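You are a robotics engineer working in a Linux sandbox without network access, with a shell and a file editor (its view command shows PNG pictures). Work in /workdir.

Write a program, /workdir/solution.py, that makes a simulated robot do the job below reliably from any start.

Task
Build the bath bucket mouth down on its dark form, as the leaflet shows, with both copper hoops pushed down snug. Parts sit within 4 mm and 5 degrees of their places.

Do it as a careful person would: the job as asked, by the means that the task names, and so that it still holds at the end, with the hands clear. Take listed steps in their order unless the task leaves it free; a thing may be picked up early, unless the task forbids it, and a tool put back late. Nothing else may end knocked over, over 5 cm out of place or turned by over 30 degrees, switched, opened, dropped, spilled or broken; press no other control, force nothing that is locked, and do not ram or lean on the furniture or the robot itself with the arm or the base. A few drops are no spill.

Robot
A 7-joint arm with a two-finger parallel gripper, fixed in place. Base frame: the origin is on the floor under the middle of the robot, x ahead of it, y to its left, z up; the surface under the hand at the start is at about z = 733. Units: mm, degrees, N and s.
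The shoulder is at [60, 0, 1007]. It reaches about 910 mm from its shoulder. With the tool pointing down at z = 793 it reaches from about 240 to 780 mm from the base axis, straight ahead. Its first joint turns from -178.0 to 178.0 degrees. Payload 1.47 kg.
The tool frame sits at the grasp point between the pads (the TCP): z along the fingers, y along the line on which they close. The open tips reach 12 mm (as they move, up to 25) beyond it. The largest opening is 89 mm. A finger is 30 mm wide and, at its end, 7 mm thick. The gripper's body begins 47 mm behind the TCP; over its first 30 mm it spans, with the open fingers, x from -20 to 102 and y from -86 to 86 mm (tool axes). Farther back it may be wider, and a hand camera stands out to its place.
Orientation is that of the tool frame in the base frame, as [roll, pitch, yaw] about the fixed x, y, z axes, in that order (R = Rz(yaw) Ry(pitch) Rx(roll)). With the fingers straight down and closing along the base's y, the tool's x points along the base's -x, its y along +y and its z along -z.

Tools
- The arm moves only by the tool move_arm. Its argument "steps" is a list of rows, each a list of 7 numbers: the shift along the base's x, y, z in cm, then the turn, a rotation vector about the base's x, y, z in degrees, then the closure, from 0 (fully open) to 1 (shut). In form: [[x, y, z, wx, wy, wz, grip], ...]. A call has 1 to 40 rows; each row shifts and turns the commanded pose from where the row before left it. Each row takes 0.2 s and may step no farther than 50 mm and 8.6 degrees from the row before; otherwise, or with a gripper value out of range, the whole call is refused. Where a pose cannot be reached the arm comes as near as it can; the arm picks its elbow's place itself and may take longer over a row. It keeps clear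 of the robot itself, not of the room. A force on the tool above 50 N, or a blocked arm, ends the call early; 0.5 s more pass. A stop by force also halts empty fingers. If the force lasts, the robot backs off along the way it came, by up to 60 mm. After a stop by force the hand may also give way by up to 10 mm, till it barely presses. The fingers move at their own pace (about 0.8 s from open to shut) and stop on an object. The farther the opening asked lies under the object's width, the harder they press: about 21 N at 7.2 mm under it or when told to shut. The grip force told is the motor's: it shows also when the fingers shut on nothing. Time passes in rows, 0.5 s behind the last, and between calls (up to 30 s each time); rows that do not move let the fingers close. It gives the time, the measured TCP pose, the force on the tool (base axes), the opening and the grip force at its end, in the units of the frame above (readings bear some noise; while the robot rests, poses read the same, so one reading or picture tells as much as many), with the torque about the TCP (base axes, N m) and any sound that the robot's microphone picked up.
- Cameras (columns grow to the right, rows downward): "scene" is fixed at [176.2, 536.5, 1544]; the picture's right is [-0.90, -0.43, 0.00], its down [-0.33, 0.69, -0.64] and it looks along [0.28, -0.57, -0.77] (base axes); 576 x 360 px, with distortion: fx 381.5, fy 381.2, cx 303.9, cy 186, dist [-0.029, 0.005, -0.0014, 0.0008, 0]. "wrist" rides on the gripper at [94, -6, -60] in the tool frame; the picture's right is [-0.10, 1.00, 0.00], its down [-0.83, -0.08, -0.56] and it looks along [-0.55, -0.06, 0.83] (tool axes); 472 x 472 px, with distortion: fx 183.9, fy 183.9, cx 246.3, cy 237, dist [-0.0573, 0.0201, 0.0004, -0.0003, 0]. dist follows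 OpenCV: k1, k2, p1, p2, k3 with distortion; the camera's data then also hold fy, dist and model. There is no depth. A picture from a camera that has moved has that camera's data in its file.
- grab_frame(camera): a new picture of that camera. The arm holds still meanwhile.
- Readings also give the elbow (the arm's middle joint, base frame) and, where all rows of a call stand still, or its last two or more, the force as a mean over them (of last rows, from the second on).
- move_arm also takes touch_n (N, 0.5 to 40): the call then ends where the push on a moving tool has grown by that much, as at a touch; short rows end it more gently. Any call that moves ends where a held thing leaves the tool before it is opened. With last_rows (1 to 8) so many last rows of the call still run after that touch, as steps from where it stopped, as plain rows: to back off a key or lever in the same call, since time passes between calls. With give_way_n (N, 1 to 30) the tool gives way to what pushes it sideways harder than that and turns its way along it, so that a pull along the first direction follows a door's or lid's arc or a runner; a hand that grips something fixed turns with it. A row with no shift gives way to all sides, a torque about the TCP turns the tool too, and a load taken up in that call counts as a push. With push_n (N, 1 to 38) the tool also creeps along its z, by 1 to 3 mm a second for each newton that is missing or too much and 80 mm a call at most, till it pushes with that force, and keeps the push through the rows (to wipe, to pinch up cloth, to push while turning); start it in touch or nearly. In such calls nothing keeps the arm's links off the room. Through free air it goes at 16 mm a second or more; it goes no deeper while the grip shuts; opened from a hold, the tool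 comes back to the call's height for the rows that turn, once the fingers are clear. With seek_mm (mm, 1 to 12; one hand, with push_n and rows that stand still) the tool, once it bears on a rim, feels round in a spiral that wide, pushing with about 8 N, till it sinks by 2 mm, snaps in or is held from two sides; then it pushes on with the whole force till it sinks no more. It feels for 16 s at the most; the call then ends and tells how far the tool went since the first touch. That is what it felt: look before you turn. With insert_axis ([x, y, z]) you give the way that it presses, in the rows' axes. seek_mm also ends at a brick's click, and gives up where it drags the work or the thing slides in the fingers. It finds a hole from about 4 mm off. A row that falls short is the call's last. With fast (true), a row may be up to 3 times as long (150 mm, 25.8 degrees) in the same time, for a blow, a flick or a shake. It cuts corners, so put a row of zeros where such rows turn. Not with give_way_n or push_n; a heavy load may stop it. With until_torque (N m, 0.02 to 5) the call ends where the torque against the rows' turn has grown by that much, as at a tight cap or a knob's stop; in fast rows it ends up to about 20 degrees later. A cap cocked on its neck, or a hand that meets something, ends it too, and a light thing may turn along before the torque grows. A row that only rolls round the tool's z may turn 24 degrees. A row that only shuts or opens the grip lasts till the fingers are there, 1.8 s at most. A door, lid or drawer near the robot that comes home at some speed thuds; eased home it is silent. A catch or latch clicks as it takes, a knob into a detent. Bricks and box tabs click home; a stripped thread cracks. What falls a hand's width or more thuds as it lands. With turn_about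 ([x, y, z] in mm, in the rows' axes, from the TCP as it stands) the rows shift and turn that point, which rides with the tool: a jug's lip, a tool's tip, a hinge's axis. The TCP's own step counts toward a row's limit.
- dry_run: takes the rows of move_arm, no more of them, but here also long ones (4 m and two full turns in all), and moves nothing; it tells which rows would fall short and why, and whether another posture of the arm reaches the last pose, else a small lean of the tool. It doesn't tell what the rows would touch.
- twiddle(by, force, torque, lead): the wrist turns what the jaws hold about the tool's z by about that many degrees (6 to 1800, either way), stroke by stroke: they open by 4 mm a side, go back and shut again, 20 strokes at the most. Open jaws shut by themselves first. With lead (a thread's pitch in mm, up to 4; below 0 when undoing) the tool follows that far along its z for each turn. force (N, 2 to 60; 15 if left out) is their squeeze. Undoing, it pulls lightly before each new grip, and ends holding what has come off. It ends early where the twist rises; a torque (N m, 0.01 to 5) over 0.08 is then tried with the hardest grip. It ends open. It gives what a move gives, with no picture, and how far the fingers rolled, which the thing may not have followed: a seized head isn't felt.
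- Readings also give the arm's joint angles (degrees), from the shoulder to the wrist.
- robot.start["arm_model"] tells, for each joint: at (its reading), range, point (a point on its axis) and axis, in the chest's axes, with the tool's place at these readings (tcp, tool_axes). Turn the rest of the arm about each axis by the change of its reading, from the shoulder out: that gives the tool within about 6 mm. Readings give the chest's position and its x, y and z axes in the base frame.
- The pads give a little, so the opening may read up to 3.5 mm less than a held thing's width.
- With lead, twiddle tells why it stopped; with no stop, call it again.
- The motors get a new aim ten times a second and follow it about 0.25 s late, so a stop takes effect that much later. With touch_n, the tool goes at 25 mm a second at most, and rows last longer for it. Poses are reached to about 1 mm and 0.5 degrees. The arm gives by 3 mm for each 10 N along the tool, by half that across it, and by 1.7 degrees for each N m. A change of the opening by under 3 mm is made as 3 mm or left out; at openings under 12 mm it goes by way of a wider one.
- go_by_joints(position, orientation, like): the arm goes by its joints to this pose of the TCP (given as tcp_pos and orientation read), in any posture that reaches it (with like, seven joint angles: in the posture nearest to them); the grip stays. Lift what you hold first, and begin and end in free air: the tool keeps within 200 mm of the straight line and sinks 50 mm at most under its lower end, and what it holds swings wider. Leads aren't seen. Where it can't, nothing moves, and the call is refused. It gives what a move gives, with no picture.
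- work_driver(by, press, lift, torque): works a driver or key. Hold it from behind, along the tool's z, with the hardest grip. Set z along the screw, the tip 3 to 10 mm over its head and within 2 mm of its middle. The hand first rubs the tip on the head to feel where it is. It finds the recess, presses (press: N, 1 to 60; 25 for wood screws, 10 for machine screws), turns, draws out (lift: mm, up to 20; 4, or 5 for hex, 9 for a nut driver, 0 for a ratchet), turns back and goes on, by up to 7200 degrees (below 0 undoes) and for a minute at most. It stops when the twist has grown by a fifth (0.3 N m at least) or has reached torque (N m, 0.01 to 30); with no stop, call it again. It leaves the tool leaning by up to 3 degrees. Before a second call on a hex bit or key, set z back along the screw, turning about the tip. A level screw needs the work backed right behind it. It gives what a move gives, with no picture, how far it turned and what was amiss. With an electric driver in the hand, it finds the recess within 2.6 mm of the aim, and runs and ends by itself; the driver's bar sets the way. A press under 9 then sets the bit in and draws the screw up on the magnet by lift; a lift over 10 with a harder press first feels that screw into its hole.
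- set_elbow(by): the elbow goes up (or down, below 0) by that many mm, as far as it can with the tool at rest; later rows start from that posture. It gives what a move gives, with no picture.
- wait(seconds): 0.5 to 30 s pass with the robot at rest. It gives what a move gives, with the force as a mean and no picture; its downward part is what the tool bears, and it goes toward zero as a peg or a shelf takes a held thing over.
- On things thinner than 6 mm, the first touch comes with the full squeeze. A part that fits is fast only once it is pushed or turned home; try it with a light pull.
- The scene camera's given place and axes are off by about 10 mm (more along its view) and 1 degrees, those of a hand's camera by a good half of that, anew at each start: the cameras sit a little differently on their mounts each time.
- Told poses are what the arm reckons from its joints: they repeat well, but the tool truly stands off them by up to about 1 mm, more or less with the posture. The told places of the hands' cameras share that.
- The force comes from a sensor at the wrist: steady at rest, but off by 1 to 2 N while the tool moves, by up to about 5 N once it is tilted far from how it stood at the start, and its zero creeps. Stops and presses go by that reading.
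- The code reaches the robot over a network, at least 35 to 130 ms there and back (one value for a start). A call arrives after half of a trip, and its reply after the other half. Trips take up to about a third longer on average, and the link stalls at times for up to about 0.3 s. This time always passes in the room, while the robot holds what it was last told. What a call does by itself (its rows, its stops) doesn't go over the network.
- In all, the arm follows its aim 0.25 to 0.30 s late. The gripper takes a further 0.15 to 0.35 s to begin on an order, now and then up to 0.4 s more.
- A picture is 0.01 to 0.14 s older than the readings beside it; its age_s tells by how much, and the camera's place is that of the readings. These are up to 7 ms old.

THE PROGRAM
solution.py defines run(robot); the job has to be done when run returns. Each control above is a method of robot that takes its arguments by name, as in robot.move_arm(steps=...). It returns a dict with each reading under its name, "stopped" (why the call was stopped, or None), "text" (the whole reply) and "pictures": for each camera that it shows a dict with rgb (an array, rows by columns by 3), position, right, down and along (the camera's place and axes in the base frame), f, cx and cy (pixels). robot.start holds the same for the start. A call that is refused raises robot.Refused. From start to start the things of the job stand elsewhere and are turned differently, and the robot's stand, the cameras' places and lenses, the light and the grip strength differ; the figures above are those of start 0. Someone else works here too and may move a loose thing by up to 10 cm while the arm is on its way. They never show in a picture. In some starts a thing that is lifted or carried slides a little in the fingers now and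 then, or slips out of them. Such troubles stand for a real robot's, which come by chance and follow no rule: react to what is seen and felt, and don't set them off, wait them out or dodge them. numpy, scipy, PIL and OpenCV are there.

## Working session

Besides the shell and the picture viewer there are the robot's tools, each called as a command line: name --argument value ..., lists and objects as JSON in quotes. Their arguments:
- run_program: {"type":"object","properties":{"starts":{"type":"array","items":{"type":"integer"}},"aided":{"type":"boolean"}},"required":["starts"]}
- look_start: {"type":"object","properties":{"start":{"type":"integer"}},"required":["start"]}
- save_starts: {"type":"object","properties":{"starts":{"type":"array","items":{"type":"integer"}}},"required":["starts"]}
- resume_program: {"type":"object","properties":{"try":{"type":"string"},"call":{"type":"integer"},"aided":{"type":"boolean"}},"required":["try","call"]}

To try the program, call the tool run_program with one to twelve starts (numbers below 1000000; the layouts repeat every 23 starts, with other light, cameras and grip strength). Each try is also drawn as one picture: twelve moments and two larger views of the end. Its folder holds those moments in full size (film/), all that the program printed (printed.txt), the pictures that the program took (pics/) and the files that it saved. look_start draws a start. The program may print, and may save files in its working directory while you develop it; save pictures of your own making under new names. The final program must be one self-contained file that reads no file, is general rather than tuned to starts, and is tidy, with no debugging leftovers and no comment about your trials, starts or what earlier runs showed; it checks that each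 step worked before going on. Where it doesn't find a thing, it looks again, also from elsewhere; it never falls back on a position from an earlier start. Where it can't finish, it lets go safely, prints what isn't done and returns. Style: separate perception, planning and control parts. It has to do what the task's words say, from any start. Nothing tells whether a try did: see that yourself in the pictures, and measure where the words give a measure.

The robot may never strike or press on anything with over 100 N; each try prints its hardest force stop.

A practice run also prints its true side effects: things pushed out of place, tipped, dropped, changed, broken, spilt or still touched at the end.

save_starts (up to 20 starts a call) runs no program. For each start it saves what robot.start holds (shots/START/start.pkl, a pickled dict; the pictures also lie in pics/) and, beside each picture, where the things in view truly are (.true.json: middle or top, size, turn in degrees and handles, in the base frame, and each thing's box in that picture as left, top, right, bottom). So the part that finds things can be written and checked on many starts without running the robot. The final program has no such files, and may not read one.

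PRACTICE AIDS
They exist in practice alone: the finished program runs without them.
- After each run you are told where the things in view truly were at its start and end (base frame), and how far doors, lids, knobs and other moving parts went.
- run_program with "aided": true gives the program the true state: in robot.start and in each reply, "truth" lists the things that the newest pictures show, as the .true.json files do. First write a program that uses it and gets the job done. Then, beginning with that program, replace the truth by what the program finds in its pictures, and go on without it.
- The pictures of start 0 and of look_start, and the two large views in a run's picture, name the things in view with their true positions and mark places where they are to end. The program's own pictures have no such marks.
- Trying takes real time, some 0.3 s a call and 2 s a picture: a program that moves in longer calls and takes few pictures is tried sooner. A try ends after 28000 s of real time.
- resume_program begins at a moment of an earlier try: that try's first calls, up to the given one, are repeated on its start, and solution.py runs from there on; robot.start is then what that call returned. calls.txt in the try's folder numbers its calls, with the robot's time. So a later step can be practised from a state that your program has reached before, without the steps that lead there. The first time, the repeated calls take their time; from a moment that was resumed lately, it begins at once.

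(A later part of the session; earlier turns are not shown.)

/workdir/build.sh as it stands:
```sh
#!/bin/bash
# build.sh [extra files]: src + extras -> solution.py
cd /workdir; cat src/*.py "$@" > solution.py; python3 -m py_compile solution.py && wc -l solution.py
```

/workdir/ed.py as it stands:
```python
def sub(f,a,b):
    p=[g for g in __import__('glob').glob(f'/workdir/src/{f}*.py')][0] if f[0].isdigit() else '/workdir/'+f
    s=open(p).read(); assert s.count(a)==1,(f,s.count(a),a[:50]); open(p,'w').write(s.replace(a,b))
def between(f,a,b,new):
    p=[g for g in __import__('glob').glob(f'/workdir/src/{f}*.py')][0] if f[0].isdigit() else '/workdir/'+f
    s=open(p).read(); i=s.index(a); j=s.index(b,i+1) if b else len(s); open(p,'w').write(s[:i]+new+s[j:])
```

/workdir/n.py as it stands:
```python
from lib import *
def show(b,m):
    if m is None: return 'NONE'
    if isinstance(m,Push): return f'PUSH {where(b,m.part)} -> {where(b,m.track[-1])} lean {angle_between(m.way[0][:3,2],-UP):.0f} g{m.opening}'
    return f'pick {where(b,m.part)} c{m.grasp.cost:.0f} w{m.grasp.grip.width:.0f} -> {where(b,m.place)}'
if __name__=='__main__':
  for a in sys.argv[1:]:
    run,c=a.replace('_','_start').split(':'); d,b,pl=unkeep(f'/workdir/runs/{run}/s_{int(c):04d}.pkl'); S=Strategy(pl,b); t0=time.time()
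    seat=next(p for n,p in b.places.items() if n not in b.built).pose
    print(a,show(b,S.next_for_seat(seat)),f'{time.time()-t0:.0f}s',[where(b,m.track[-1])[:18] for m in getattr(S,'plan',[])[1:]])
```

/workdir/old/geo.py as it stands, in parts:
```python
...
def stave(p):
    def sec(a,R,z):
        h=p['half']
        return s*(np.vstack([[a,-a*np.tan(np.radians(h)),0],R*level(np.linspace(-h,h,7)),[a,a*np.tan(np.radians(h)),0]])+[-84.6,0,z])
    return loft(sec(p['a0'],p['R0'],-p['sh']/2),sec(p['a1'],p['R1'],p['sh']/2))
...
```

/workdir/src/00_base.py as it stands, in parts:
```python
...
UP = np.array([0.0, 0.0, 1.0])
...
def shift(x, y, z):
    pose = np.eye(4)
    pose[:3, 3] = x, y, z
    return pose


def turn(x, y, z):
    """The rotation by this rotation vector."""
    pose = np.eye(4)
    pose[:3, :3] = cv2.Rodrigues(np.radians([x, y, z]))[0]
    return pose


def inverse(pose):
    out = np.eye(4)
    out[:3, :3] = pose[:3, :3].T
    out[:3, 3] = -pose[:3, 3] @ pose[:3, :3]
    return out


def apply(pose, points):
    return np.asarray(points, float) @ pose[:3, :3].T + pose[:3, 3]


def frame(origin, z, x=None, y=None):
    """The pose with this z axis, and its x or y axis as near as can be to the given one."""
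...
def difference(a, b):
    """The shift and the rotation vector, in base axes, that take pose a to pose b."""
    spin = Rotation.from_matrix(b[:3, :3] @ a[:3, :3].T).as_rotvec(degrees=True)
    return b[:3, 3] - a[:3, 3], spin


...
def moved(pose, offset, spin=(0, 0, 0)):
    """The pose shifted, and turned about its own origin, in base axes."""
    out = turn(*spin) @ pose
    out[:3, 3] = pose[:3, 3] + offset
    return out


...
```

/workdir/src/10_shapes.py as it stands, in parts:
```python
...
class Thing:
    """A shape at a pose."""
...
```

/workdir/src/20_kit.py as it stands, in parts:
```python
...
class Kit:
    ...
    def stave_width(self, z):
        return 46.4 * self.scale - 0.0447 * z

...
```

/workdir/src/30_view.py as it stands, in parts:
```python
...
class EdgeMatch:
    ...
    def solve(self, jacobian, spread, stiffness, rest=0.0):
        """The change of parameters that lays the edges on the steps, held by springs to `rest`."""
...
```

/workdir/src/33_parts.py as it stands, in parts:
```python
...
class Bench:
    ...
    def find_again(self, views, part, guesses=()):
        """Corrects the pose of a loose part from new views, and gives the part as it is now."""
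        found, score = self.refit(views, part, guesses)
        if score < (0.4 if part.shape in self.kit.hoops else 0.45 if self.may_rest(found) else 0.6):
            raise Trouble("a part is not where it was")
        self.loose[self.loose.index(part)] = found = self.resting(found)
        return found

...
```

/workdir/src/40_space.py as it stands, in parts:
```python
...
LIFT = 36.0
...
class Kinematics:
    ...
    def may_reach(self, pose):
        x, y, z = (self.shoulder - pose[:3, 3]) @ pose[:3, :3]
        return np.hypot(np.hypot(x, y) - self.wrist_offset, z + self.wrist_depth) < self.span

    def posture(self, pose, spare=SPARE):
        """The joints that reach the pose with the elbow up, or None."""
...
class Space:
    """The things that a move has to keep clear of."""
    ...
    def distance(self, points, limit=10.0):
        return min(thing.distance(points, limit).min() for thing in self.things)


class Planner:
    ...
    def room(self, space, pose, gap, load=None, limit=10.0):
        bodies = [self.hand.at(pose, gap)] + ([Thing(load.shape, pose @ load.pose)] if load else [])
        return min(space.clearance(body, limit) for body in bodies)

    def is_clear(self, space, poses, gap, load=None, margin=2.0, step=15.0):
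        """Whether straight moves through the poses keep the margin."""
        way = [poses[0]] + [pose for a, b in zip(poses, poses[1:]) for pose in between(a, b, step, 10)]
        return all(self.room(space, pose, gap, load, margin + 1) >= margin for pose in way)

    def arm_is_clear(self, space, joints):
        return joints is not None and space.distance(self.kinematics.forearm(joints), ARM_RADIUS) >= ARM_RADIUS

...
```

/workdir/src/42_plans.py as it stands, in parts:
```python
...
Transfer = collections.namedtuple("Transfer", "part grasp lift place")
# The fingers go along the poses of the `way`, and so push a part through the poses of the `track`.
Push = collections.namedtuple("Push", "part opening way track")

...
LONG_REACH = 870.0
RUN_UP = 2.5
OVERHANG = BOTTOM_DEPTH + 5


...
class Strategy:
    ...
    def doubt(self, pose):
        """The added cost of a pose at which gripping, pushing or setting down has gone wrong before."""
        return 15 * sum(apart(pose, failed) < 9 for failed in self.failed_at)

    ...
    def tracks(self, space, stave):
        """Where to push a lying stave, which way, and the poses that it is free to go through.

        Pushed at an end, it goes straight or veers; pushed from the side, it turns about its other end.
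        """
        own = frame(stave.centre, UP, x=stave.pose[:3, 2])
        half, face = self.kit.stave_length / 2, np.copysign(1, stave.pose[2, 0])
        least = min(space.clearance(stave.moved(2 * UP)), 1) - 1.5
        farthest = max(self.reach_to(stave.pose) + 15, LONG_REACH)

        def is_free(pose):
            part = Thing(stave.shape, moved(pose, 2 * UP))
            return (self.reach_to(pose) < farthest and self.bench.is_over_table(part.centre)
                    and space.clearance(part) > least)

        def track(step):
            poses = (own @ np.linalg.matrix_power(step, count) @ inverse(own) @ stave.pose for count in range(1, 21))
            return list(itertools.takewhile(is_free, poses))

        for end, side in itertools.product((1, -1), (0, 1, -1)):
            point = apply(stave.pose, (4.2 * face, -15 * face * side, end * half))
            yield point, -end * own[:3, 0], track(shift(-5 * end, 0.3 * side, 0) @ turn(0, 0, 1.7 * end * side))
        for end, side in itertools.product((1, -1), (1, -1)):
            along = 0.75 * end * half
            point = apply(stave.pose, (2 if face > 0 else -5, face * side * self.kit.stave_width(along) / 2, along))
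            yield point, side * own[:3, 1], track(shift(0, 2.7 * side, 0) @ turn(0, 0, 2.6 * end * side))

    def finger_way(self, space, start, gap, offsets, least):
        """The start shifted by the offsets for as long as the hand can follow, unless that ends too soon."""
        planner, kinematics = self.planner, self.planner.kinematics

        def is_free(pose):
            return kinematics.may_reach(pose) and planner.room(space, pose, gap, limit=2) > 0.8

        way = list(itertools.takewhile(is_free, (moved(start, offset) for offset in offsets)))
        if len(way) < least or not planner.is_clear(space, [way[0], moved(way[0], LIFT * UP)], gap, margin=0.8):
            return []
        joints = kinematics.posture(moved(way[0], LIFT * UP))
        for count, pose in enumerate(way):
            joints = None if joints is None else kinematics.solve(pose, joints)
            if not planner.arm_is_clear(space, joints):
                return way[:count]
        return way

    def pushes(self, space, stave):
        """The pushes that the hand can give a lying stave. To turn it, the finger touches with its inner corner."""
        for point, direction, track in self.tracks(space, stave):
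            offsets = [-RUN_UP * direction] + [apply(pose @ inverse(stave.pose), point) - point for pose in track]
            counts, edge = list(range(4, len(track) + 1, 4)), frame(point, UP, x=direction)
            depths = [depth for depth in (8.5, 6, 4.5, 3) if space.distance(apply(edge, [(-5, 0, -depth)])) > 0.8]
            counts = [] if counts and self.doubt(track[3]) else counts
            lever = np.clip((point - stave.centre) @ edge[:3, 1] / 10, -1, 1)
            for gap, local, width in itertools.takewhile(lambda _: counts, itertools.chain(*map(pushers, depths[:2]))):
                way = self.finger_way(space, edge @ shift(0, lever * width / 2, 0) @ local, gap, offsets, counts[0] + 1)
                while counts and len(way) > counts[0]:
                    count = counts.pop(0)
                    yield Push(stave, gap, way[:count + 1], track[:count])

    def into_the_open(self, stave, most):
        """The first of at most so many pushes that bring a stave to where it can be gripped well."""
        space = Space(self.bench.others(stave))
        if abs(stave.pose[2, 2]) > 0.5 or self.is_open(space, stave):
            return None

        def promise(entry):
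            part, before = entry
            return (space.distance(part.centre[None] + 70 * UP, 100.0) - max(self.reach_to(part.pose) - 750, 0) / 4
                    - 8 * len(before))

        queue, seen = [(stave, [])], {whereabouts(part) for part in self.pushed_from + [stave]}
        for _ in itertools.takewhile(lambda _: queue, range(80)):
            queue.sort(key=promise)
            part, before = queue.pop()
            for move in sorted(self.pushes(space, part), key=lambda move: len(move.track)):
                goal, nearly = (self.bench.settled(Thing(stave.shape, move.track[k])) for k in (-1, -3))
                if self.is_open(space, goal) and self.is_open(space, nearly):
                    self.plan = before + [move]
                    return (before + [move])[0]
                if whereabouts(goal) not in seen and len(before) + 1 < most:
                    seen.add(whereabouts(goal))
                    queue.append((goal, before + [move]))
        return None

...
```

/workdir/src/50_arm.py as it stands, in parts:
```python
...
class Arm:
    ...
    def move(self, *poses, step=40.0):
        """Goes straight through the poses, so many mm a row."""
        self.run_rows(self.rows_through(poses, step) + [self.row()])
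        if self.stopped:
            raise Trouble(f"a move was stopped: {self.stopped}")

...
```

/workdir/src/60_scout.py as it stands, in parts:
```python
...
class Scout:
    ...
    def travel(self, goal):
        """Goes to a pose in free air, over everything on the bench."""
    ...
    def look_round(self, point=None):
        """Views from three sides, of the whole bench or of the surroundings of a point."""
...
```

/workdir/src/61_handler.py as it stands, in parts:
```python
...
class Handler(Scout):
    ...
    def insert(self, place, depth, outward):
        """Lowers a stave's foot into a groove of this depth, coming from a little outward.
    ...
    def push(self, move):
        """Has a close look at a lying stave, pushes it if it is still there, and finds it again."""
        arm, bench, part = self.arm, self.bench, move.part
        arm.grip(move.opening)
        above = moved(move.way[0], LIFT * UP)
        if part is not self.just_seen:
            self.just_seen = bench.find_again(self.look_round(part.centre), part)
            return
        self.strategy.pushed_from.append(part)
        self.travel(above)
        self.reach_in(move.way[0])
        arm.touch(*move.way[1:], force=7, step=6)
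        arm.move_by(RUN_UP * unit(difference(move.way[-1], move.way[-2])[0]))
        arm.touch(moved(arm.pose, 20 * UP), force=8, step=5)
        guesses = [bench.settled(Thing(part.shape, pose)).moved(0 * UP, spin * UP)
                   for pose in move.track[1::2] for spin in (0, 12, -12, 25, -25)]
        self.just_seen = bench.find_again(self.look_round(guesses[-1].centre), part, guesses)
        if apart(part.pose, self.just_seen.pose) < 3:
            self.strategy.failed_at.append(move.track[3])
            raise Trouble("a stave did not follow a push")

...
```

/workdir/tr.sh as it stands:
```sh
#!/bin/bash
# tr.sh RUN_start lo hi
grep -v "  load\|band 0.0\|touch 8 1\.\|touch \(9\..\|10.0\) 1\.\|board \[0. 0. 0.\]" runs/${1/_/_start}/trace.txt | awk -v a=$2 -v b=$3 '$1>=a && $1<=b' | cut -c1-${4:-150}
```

```bash
cd /workdir && cat > /tmp/ed5.py <<'E'
import sys; sys.path.insert(0,'/workdir')
from ed import *
between('42','    def finger_way','    def into_the_open','''    def finger_way(self, space, start, gap, offsets, least):
        """A pose to come from, then the start shifted by the offsets while the hand can follow; or no poses at all."""
        planner, kinematics = self.planner, self.planner.kinematics

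        def is_free(pose):
            return kinematics.may_reach(pose) and planner.room(space, pose, gap, limit=2) > 0.8

        way = list(itertools.takewhile(is_free, (moved(start, offset) for offset in offsets)))
        for before in (moved(way[0], LIFT * UP), way[0] @ shift(0, 0, -LIFT)) if len(way) >= least else ():
            if planner.room(space, before, gap) > BRUSH + 1 and planner.is_clear(space, [before, way[0]], gap, margin=0.8):
                joints = kinematics.posture(before)
                for count, pose in enumerate(way):
                    joints = None if joints is None else kinematics.solve(pose, joints)
                    if not planner.arm_is_clear(space, joints):
                        return [before] + way[:count]
                return [before] + way
        return []

    def pushes(self, space, stave):
        """The pushes that the hand can give a lying stave, if need be brushing along the basket.

        To turn the stave, the finger touches with its inner corner.
        """
        space = Space(Thing(thing.shape, thing.pose @ shift(BRUSH, BRUSH, 0)) if thing is self.bench.basket else thing
                      for thing in space.things)
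        for point, direction, track in self.tracks(space, stave):
            if len(track) < 4 or self.doubt(track[3]):
                continue
            offsets = [-RUN_UP * direction] + [apply(pose @ inverse(stave.pose), point) - point for pose in track]
            counts, edge = list(range(4, len(track) + 1, 4)), frame(point, UP, x=direction)
            depths = [depth for depth in (8.5, 6, 4.5, 3) if space.distance(apply(edge, [(-5, 0, -depth)])) > 0.8]
            lever = np.clip((point - stave.centre) @ edge[:3, 1] / 10, -1, 1)
            for gap, local, width in itertools.takewhile(lambda _: counts, itertools.chain(*map(pushers, depths[:2]))):
                way = self.finger_way(space, edge @ shift(0, lever * width / 2, 0) @ local, gap, offsets, counts[0] + 1)
                while counts and len(way) > counts[0] + 1:
                    count = counts.pop(0)
                    yield Push(stave, gap, way[0], way[1:count + 2], track[:count])

''')
sub('42','RUN_UP = 2.5\n','RUN_UP = 2.5\nBRUSH = 6.0\n')
sub('42','''# The fingers go along the poses of the `way`, and so push a part through the poses of the `track`.
Push = collections.namedtuple("Push", "part opening way track")''','''# The fingers come from `before` and go along the `way`, and so push a part through the poses of the `track`.
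Push = collections.namedtuple("Push", "part opening before way track")''')
sub('61','''        above = moved(move.way[0], LIFT * UP)
''','')
sub('61','self.travel(above)','self.travel(move.before)')
E
python /tmp/ed5.py; for a in 039_89:733 039_89:780 039_89:807 043_89:889 043_89:808 046_89:834 036_43:824; do python n.py $a & done; wait; nproc
```

```text
039_89:807 PUSH [313 392  -3] h9 x1.0 z-0.0 -> [320 372  -3] h30 x1.0 z-0.0 lean 41 g0 6s []
043_89:889 PUSH [265 399  -3] h11 x1.0 z-0.0 -> [272 379  -3] h32 x1.0 z-0.0 lean 41 g0 9s []
046_89:834 PUSH [278 398  -3] h5 x1.0 z-0.0 -> [289 368  -3] h37 x1.0 z-0.0 lean 41 g0 9s []
039_89:780 PUSH [273 396  -3] h1 x1.0 z-0.0 -> [282 365  -3] h32 x1.0 z-0.0 lean 41 g0 9s []
043_89:808 PUSH [212 402  -3] h-10 x1.0 z-0.0 -> [199 373  -3] h-41 x1.0 z-0.0 lean 48 g0 21s ['[247 338  -3] h-21']
036_43:824 PUSH [225 403  -3] h-8 x1.0 z0.0 -> [265 399  -3] h5 x1.0 z0.0 lean 10 g0 24s ['[276 369  -3] h36 ']
039_89:733 PUSH [225 403  -3] h-8 x1.0 z-0.0 -> [265 399  -3] h5 x1.0 z-0.0 lean 10 g0 25s ['[276 368  -3] h36 ']
2
```

```bash
cd /workdir && ./build.sh dev.py
```

```text
2470 solution.py
```

resume_program --try "039_start89" --call 730

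```text
start 89: the program ran to its end; ended at 2173 s after 632 calls; force stops 0; side effects: none; picture: runs/047_start89/film.png
truly, at the start (base frame, mm): bucket bottom middle [410.0, 358.0, 810.0], turned -174.0 degrees; bucket stave middle [583.0, 254.0, 783.0], turned 96.0 degrees; bucket stave middle [579.0, 293.0, 783.0], turned 96.0 degrees; bucket stave middle [669.0, 361.0, 729.0], turned -165.0 degrees; bucket stave middle [571.0, 369.0, 783.0], turned 96.0 degrees; bucket stave middle [568.0, 408.0, 783.0], turned 96.0 degrees; bucket stave middle [678.0, 504.0, 729.0], turned 177.0 degrees; bucket stave middle [631.0, -81.0, 783.0], turned 96.0 degrees; bucket stave middle [454.0, -82.0, 738.0], turned -37.0 degrees; bucket stave middle [622.0, -149.0, 783.0], turned -84.0 degrees; bucket stave middle [579.0, -34.0, 738.0], turned -124.0 degrees; bucket stave middle [629.0, -225.0, 783.0], turned -84.0 degrees; bucket stave middle [633.0, -264.0, 783.0], turned -84.0 degrees; large copper hoop middle [471.0, -253.0, 740.0], turned -10.0 degrees; small copper hoop middle [390.0, 337.0, 740.0], turned 172.0 degrees; bucket form middle [493.0, 81.0, 775.0], turned -84.0 degrees
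truly, at the end (base frame, mm): bucket bottom middle [493.0, 82.0, 823.0], turned 36.0 degrees; bucket stave middle [459.0, 1.0, 795.0], turned -115.0 degrees; bucket stave middle [503.0, -6.0, 795.0], turned -85.0 degrees; bucket stave middle [442.0, 151.0, 795.0], turned 126.0 degrees; bucket stave middle [579.0, 91.0, 795.0], turned 6.0 degrees; bucket stave middle [423.0, 29.0, 795.0], turned -144.0 degrees; bucket stave middle [748.0, 517.0, 729.0], turned -170.0 degrees; bucket stave middle [562.0, 133.0, 795.0], turned 35.0 degrees; bucket stave middle [528.0, 161.0, 795.0], turned 65.0 degrees; bucket stave middle [545.0, 11.0, 795.0], turned -55.0 degrees; bucket stave middle [484.0, 168.0, 795.0], turned 96.0 degrees; bucket stave middle [572.0, 46.0, 795.0], turned -24.0 degrees; bucket stave middle [406.0, 71.0, 795.0], turned -174.0 degrees; large copper hoop middle [471.0, -253.0, 740.0], turned -10.0 degrees; small copper hoop middle [390.0, 337.0, 740.0], turned 172.0 degrees; bucket form middle [493.0, 81.0, 775.0], turned -84.0 degrees
resumed 039_start89/s_0733.pkl
Trouble: no stave that can be gripped is in sight.
Trouble: no stave that can be gripped is in sight.
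Trouble: no stave that can be gripped is in sight.
Trouble: no stave that can be gripped is in sight.
Trouble: no stave that can be gripped is in sight.
Trouble: no stave that can be gripped is in sight.
Trouble: no stave that can be gripped is in sight.
Trouble: no stave that can be gripped is in sight.
missing 3
```

```bash
cd /workdir && ./tr.sh 047_89 0 9000 | grep -v "touch\|review\|board\|STEP\|band" | cut -c1-130 | head -14
```

```text
 734     0  push [225 403  -3] h-8 x1.0 z-0.0 -> [265 399  -3] h5 x1.0 z-0.0 lean 10 g0
 754  1168   seen 0.74 [ 0.1  0.  -0. ] [-0.  -0.  -0.1] [225 403  -3] h-8 x1.0 z-0.0
 754  1168  push [225 403  -3] h-8 x1.0 z-0.0 -> [265 399  -3] h5 x1.0 z-0.0 lean 10 g0
 781  1218   seen 0.67 [ 0.3 -4.8 33.9] [ 7.8 -0.1 -0.1] [259 402  -3] h-1 x1.0 z-0.0
 781  1218  push [259 402  -3] h-1 x1.0 z-0.0 -> [239 402  -3] h-8 x1.0 z-0.0 lean 48 g0
 808  1270   seen 0.62 [ -0.1   3.3 -18.6] [-0.3 -0.   0.1] [241 399  -3] h-1 x1.0 z-0.0
 808  1270  push [241 399  -3] h-1 x1.0 z-0.0 -> [201 398  -3] h13 x1.0 z-0.0 lean 48 g0
 835  1319   seen 0.71 [  0.   -5.3 -41.7] [ 3.8  0.  -0.4] [199 405  -3] h3 x1.0 z-0.0
 835  1319  push [199 405  -3] h3 x1.0 z-0.0 -> [259 408  -3] h3 x1.0 z-0.0 lean 27 g0
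 862  1367   seen 0.65 [ 0.1 -1.1 58.8] [2.1 0.2 0.3] [258 409  -3] h5 x1.0 z-0.0
 862  1367  push [258 409  -3] h5 x1.0 z-0.0 -> [278 411  -3] h5 x1.0 z-0.0 lean 20 g0
 889  1411   seen 0.7 [ 0.2  1.7 19.1] [-0.1 -0.1 -0.3] [277 409  -3] h5 x1.0 z-0.0
 889  1411  push [277 409  -3] h5 x1.0 z-0.0 -> [297 411  -3] h5 x1.0 z-0.0 lean 27 g0
 916  1454   seen 0.68 [-0.2  1.1 18.9] [-0.3  0.1  0.5] [296 410  -3] h4 x1.0 z-0.0
```

```bash
cd /workdir && cat > /tmp/ed6.py <<'E'
import sys; sys.path.insert(0,'/workdir')
from ed import *
between('42','        def track(step):','    def finger_way','''        def track(step, length):
            steps = (np.linalg.matrix_power(step, count + 1) for count in range(length))
            return list(itertools.takewhile(is_free, (own @ steps @ inverse(own) @ stave.pose for steps in steps)))

        for end, side in itertools.product((1, -1), (0, 1, -1)):
            poses = track(shift(-5 * end, 0.5 * side, 0) @ turn(0, 0, 1.1 * end * side), 12 if side else 20)
            points = [(4.2 * face, -face * side * (1 + 1.6 * count), end * half) for count in range(len(poses))]
            yield points, -end * own[:3, 0], poses
        for end, side in itertools.product((1, -1), (1, -1)):
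            poses, along = track(shift(0, 2.7 * side, 0) @ turn(0, 0, 2.3 * end * side), 20), 0.75 * end * half
            point = (2 if face > 0 else -5, face * side * self.kit.stave_width(along) / 2, along)
            yield [point] * len(poses), side * own[:3, 1], poses

''')
sub('42','''            steps = (np.linalg.matrix_power(step, count + 1) for count in range(length))
            return list(itertools.takewhile(is_free, (own @ steps @ inverse(own) @ stave.pose for steps in steps)))
''','''            poses = (own @ np.linalg.matrix_power(step, k + 1) @ inverse(own) @ stave.pose for k in range(length))
            return list(itertools.takewhile(is_free, poses))
''')
sub('42','''        for point, direction, track in self.tracks(space, stave):''','''        for points, direction, track in self.tracks(space, stave):''')
sub('42','''            offsets = [-RUN_UP * direction] + [apply(pose @ inverse(stave.pose), point) - point for pose in track]
''','''            point = apply(stave.pose, points[0])
            offsets = [-RUN_UP * direction] + [later - point for later in map(apply, track, points)]
''')
sub('42','''        """Where to push a lying stave, which way, and the poses that it is free to go through.

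        Pushed at an end, it goes straight or veers; pushed from the side, it turns about its other end.
''','''        """At which of its points to push a lying stave, which way, and the poses that it is free to go through.

        Pushed at an end it goes straight, or veers if the finger wipes along that end. Pushed from the side,
        it turns about its other end.
''')
E
python /tmp/ed6.py; for a in 039_89:733 047_89:781; do python n.py $a & done; wait; ./build.sh dev.py
```

```text
047_89:781 PUSH [259 402  -3] h-1 x1.0 z-0.0 -> [279 401  -3] h4 x1.0 z-0.0 lean 20 g0 6s []
039_89:733 PUSH [225 403  -3] h-8 x1.0 z-0.0 -> [285 394  -3] h5 x1.0 z-0.0 lean 20 g0 12s ['[294 364  -3] h32 ']
2473 solution.py
```

resume_program --try "039_start89" --call 730

```text
start 89: the program ran to its end; ended at 1840 s after 437 calls; force stops 0; side effects: none; picture: runs/048_start89/film.png
truly, at the start (base frame, mm): bucket bottom middle [410.0, 358.0, 810.0], turned -174.0 degrees; bucket stave middle [583.0, 254.0, 783.0], turned 96.0 degrees; bucket stave middle [579.0, 293.0, 783.0], turned 96.0 degrees; bucket stave middle [669.0, 361.0, 729.0], turned -165.0 degrees; bucket stave middle [571.0, 369.0, 783.0], turned 96.0 degrees; bucket stave middle [568.0, 408.0, 783.0], turned 96.0 degrees; bucket stave middle [678.0, 504.0, 729.0], turned 177.0 degrees; bucket stave middle [631.0, -81.0, 783.0], turned 96.0 degrees; bucket stave middle [454.0, -82.0, 738.0], turned -37.0 degrees; bucket stave middle [622.0, -149.0, 783.0], turned -84.0 degrees; bucket stave middle [579.0, -34.0, 738.0], turned -124.0 degrees; bucket stave middle [629.0, -225.0, 783.0], turned -84.0 degrees; bucket stave middle [633.0, -264.0, 783.0], turned -84.0 degrees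; large copper hoop middle [471.0, -253.0, 740.0], turned -10.0 degrees; small copper hoop middle [390.0, 337.0, 740.0], turned 172.0 degrees; bucket form middle [493.0, 81.0, 775.0], turned -84.0 degrees
truly, at the end (base frame, mm): bucket bottom middle [493.0, 81.0, 823.0], turned 36.0 degrees; bucket stave middle [457.0, 2.0, 795.0], turned -114.0 degrees; bucket stave middle [501.0, -5.0, 795.0], turned -84.0 degrees; bucket stave middle [443.0, 151.0, 795.0], turned 125.0 degrees; bucket stave middle [579.0, 89.0, 795.0], turned 6.0 degrees; bucket stave middle [423.0, 30.0, 795.0], turned -144.0 degrees; bucket stave middle [414.0, 116.0, 795.0], turned 156.0 degrees; bucket stave middle [563.0, 131.0, 795.0], turned 36.0 degrees; bucket stave middle [529.0, 160.0, 795.0], turned 66.0 degrees; bucket stave middle [543.0, 11.0, 795.0], turned -54.0 degrees; bucket stave middle [485.0, 167.0, 795.0], turned 95.0 degrees; bucket stave middle [572.0, 45.0, 795.0], turned -24.0 degrees; bucket stave middle [407.0, 72.0, 795.0], turned -174.0 degrees; large copper hoop middle [493.0, 81.0, 772.0], turned 84.0 degrees; small copper hoop middle [493.0, 80.0, 822.0], turned -133.0 degrees; bucket form middle [493.0, 81.0, 775.0], turned -84.0 degrees
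resumed 039_start89/s_0733.pkl
Trouble: a part is not where it was.
missing 0
```

```bash
cd /workdir && ./tr.sh 048_89 0 9000 | grep -v "touch\|review\|board\|STEP\|band" | cut -c1-130 | head -12
```

```text
 734     0  push [225 403  -3] h-8 x1.0 z-0.0 -> [285 394  -3] h5 x1.0 z-0.0 lean 20 g0
 754  1166   seen 0.67 [ 0.1 -0.   0.2] [ 0.  -0.1 -0.1] [225 403  -3] h-8 x1.0 z-0.0
 754  1166  push [225 403  -3] h-8 x1.0 z-0.0 -> [285 394  -3] h5 x1.0 z-0.0 lean 20 g0
 781  1216   seen 0.78 [ 0.3  6.8 59.1] [ 6.5 -0.2 -0.1] [283 387  -3] h-2 x1.0 z-0.0
 781  1216  push [283 387  -3] h-2 x1.0 z-0.0 -> [289 356  -3] h26 x1.0 z-0.0 lean 41 g0
 808  1259 TROUBLE a part is not where it was
 872  1334 survey 12 ['[ -55 -330   10] h-120 x0.0 z1.0', '[-78 265   8] h10 x-0.0 z1.0', '[284 341  -3] h1 x1.0 z-0.0'] 3
 872  1334  pick [284 341  -3] h1 x1.0 z-0.0 c7 -> [106 246  30] h90 x1.0 z0.0
 878  1372   seen 0.64 [ 0.1  0.4 -0.2] [ 0.   0.2 -0.4] [284 340  -3] h1 x1.0 z0.0
 883  1380  picked True 46.9 46.98 [ 0.6 -0.7  0.9]
 891  1393  pick [106 245  25] h90 x1.0 z0.0 c6 -> [ 106 -167   51] h90 x0.0 z1.0
 898  1400   seen 0.83 [-0.6 -0.1 -0.2] [-0.1 -0.3 -0.2] [106 245  24] h90 x1.0 z-0.0
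```

```bash
cd /workdir && cat > /tmp/ed7.py <<'E'
import sys; sys.path.insert(0,'/workdir')
from ed import *
sub('42','''                    self.plan = before + [move]
''','')
sub('61','''        self.just_seen = bench.find_again(self.look_round(guesses[-1]''','''        guesses += [part.moved(difference(move.way[0], pose)[0]) for pose in move.way[2::2]]
        self.just_seen = bench.find_again(self.look_round(guesses[-1]''')
E
python /tmp/ed7.py; ./build.sh dev.py; rm -rf old/src_049; cp -r src old/src_049
```

```text
2473 solution.py
```

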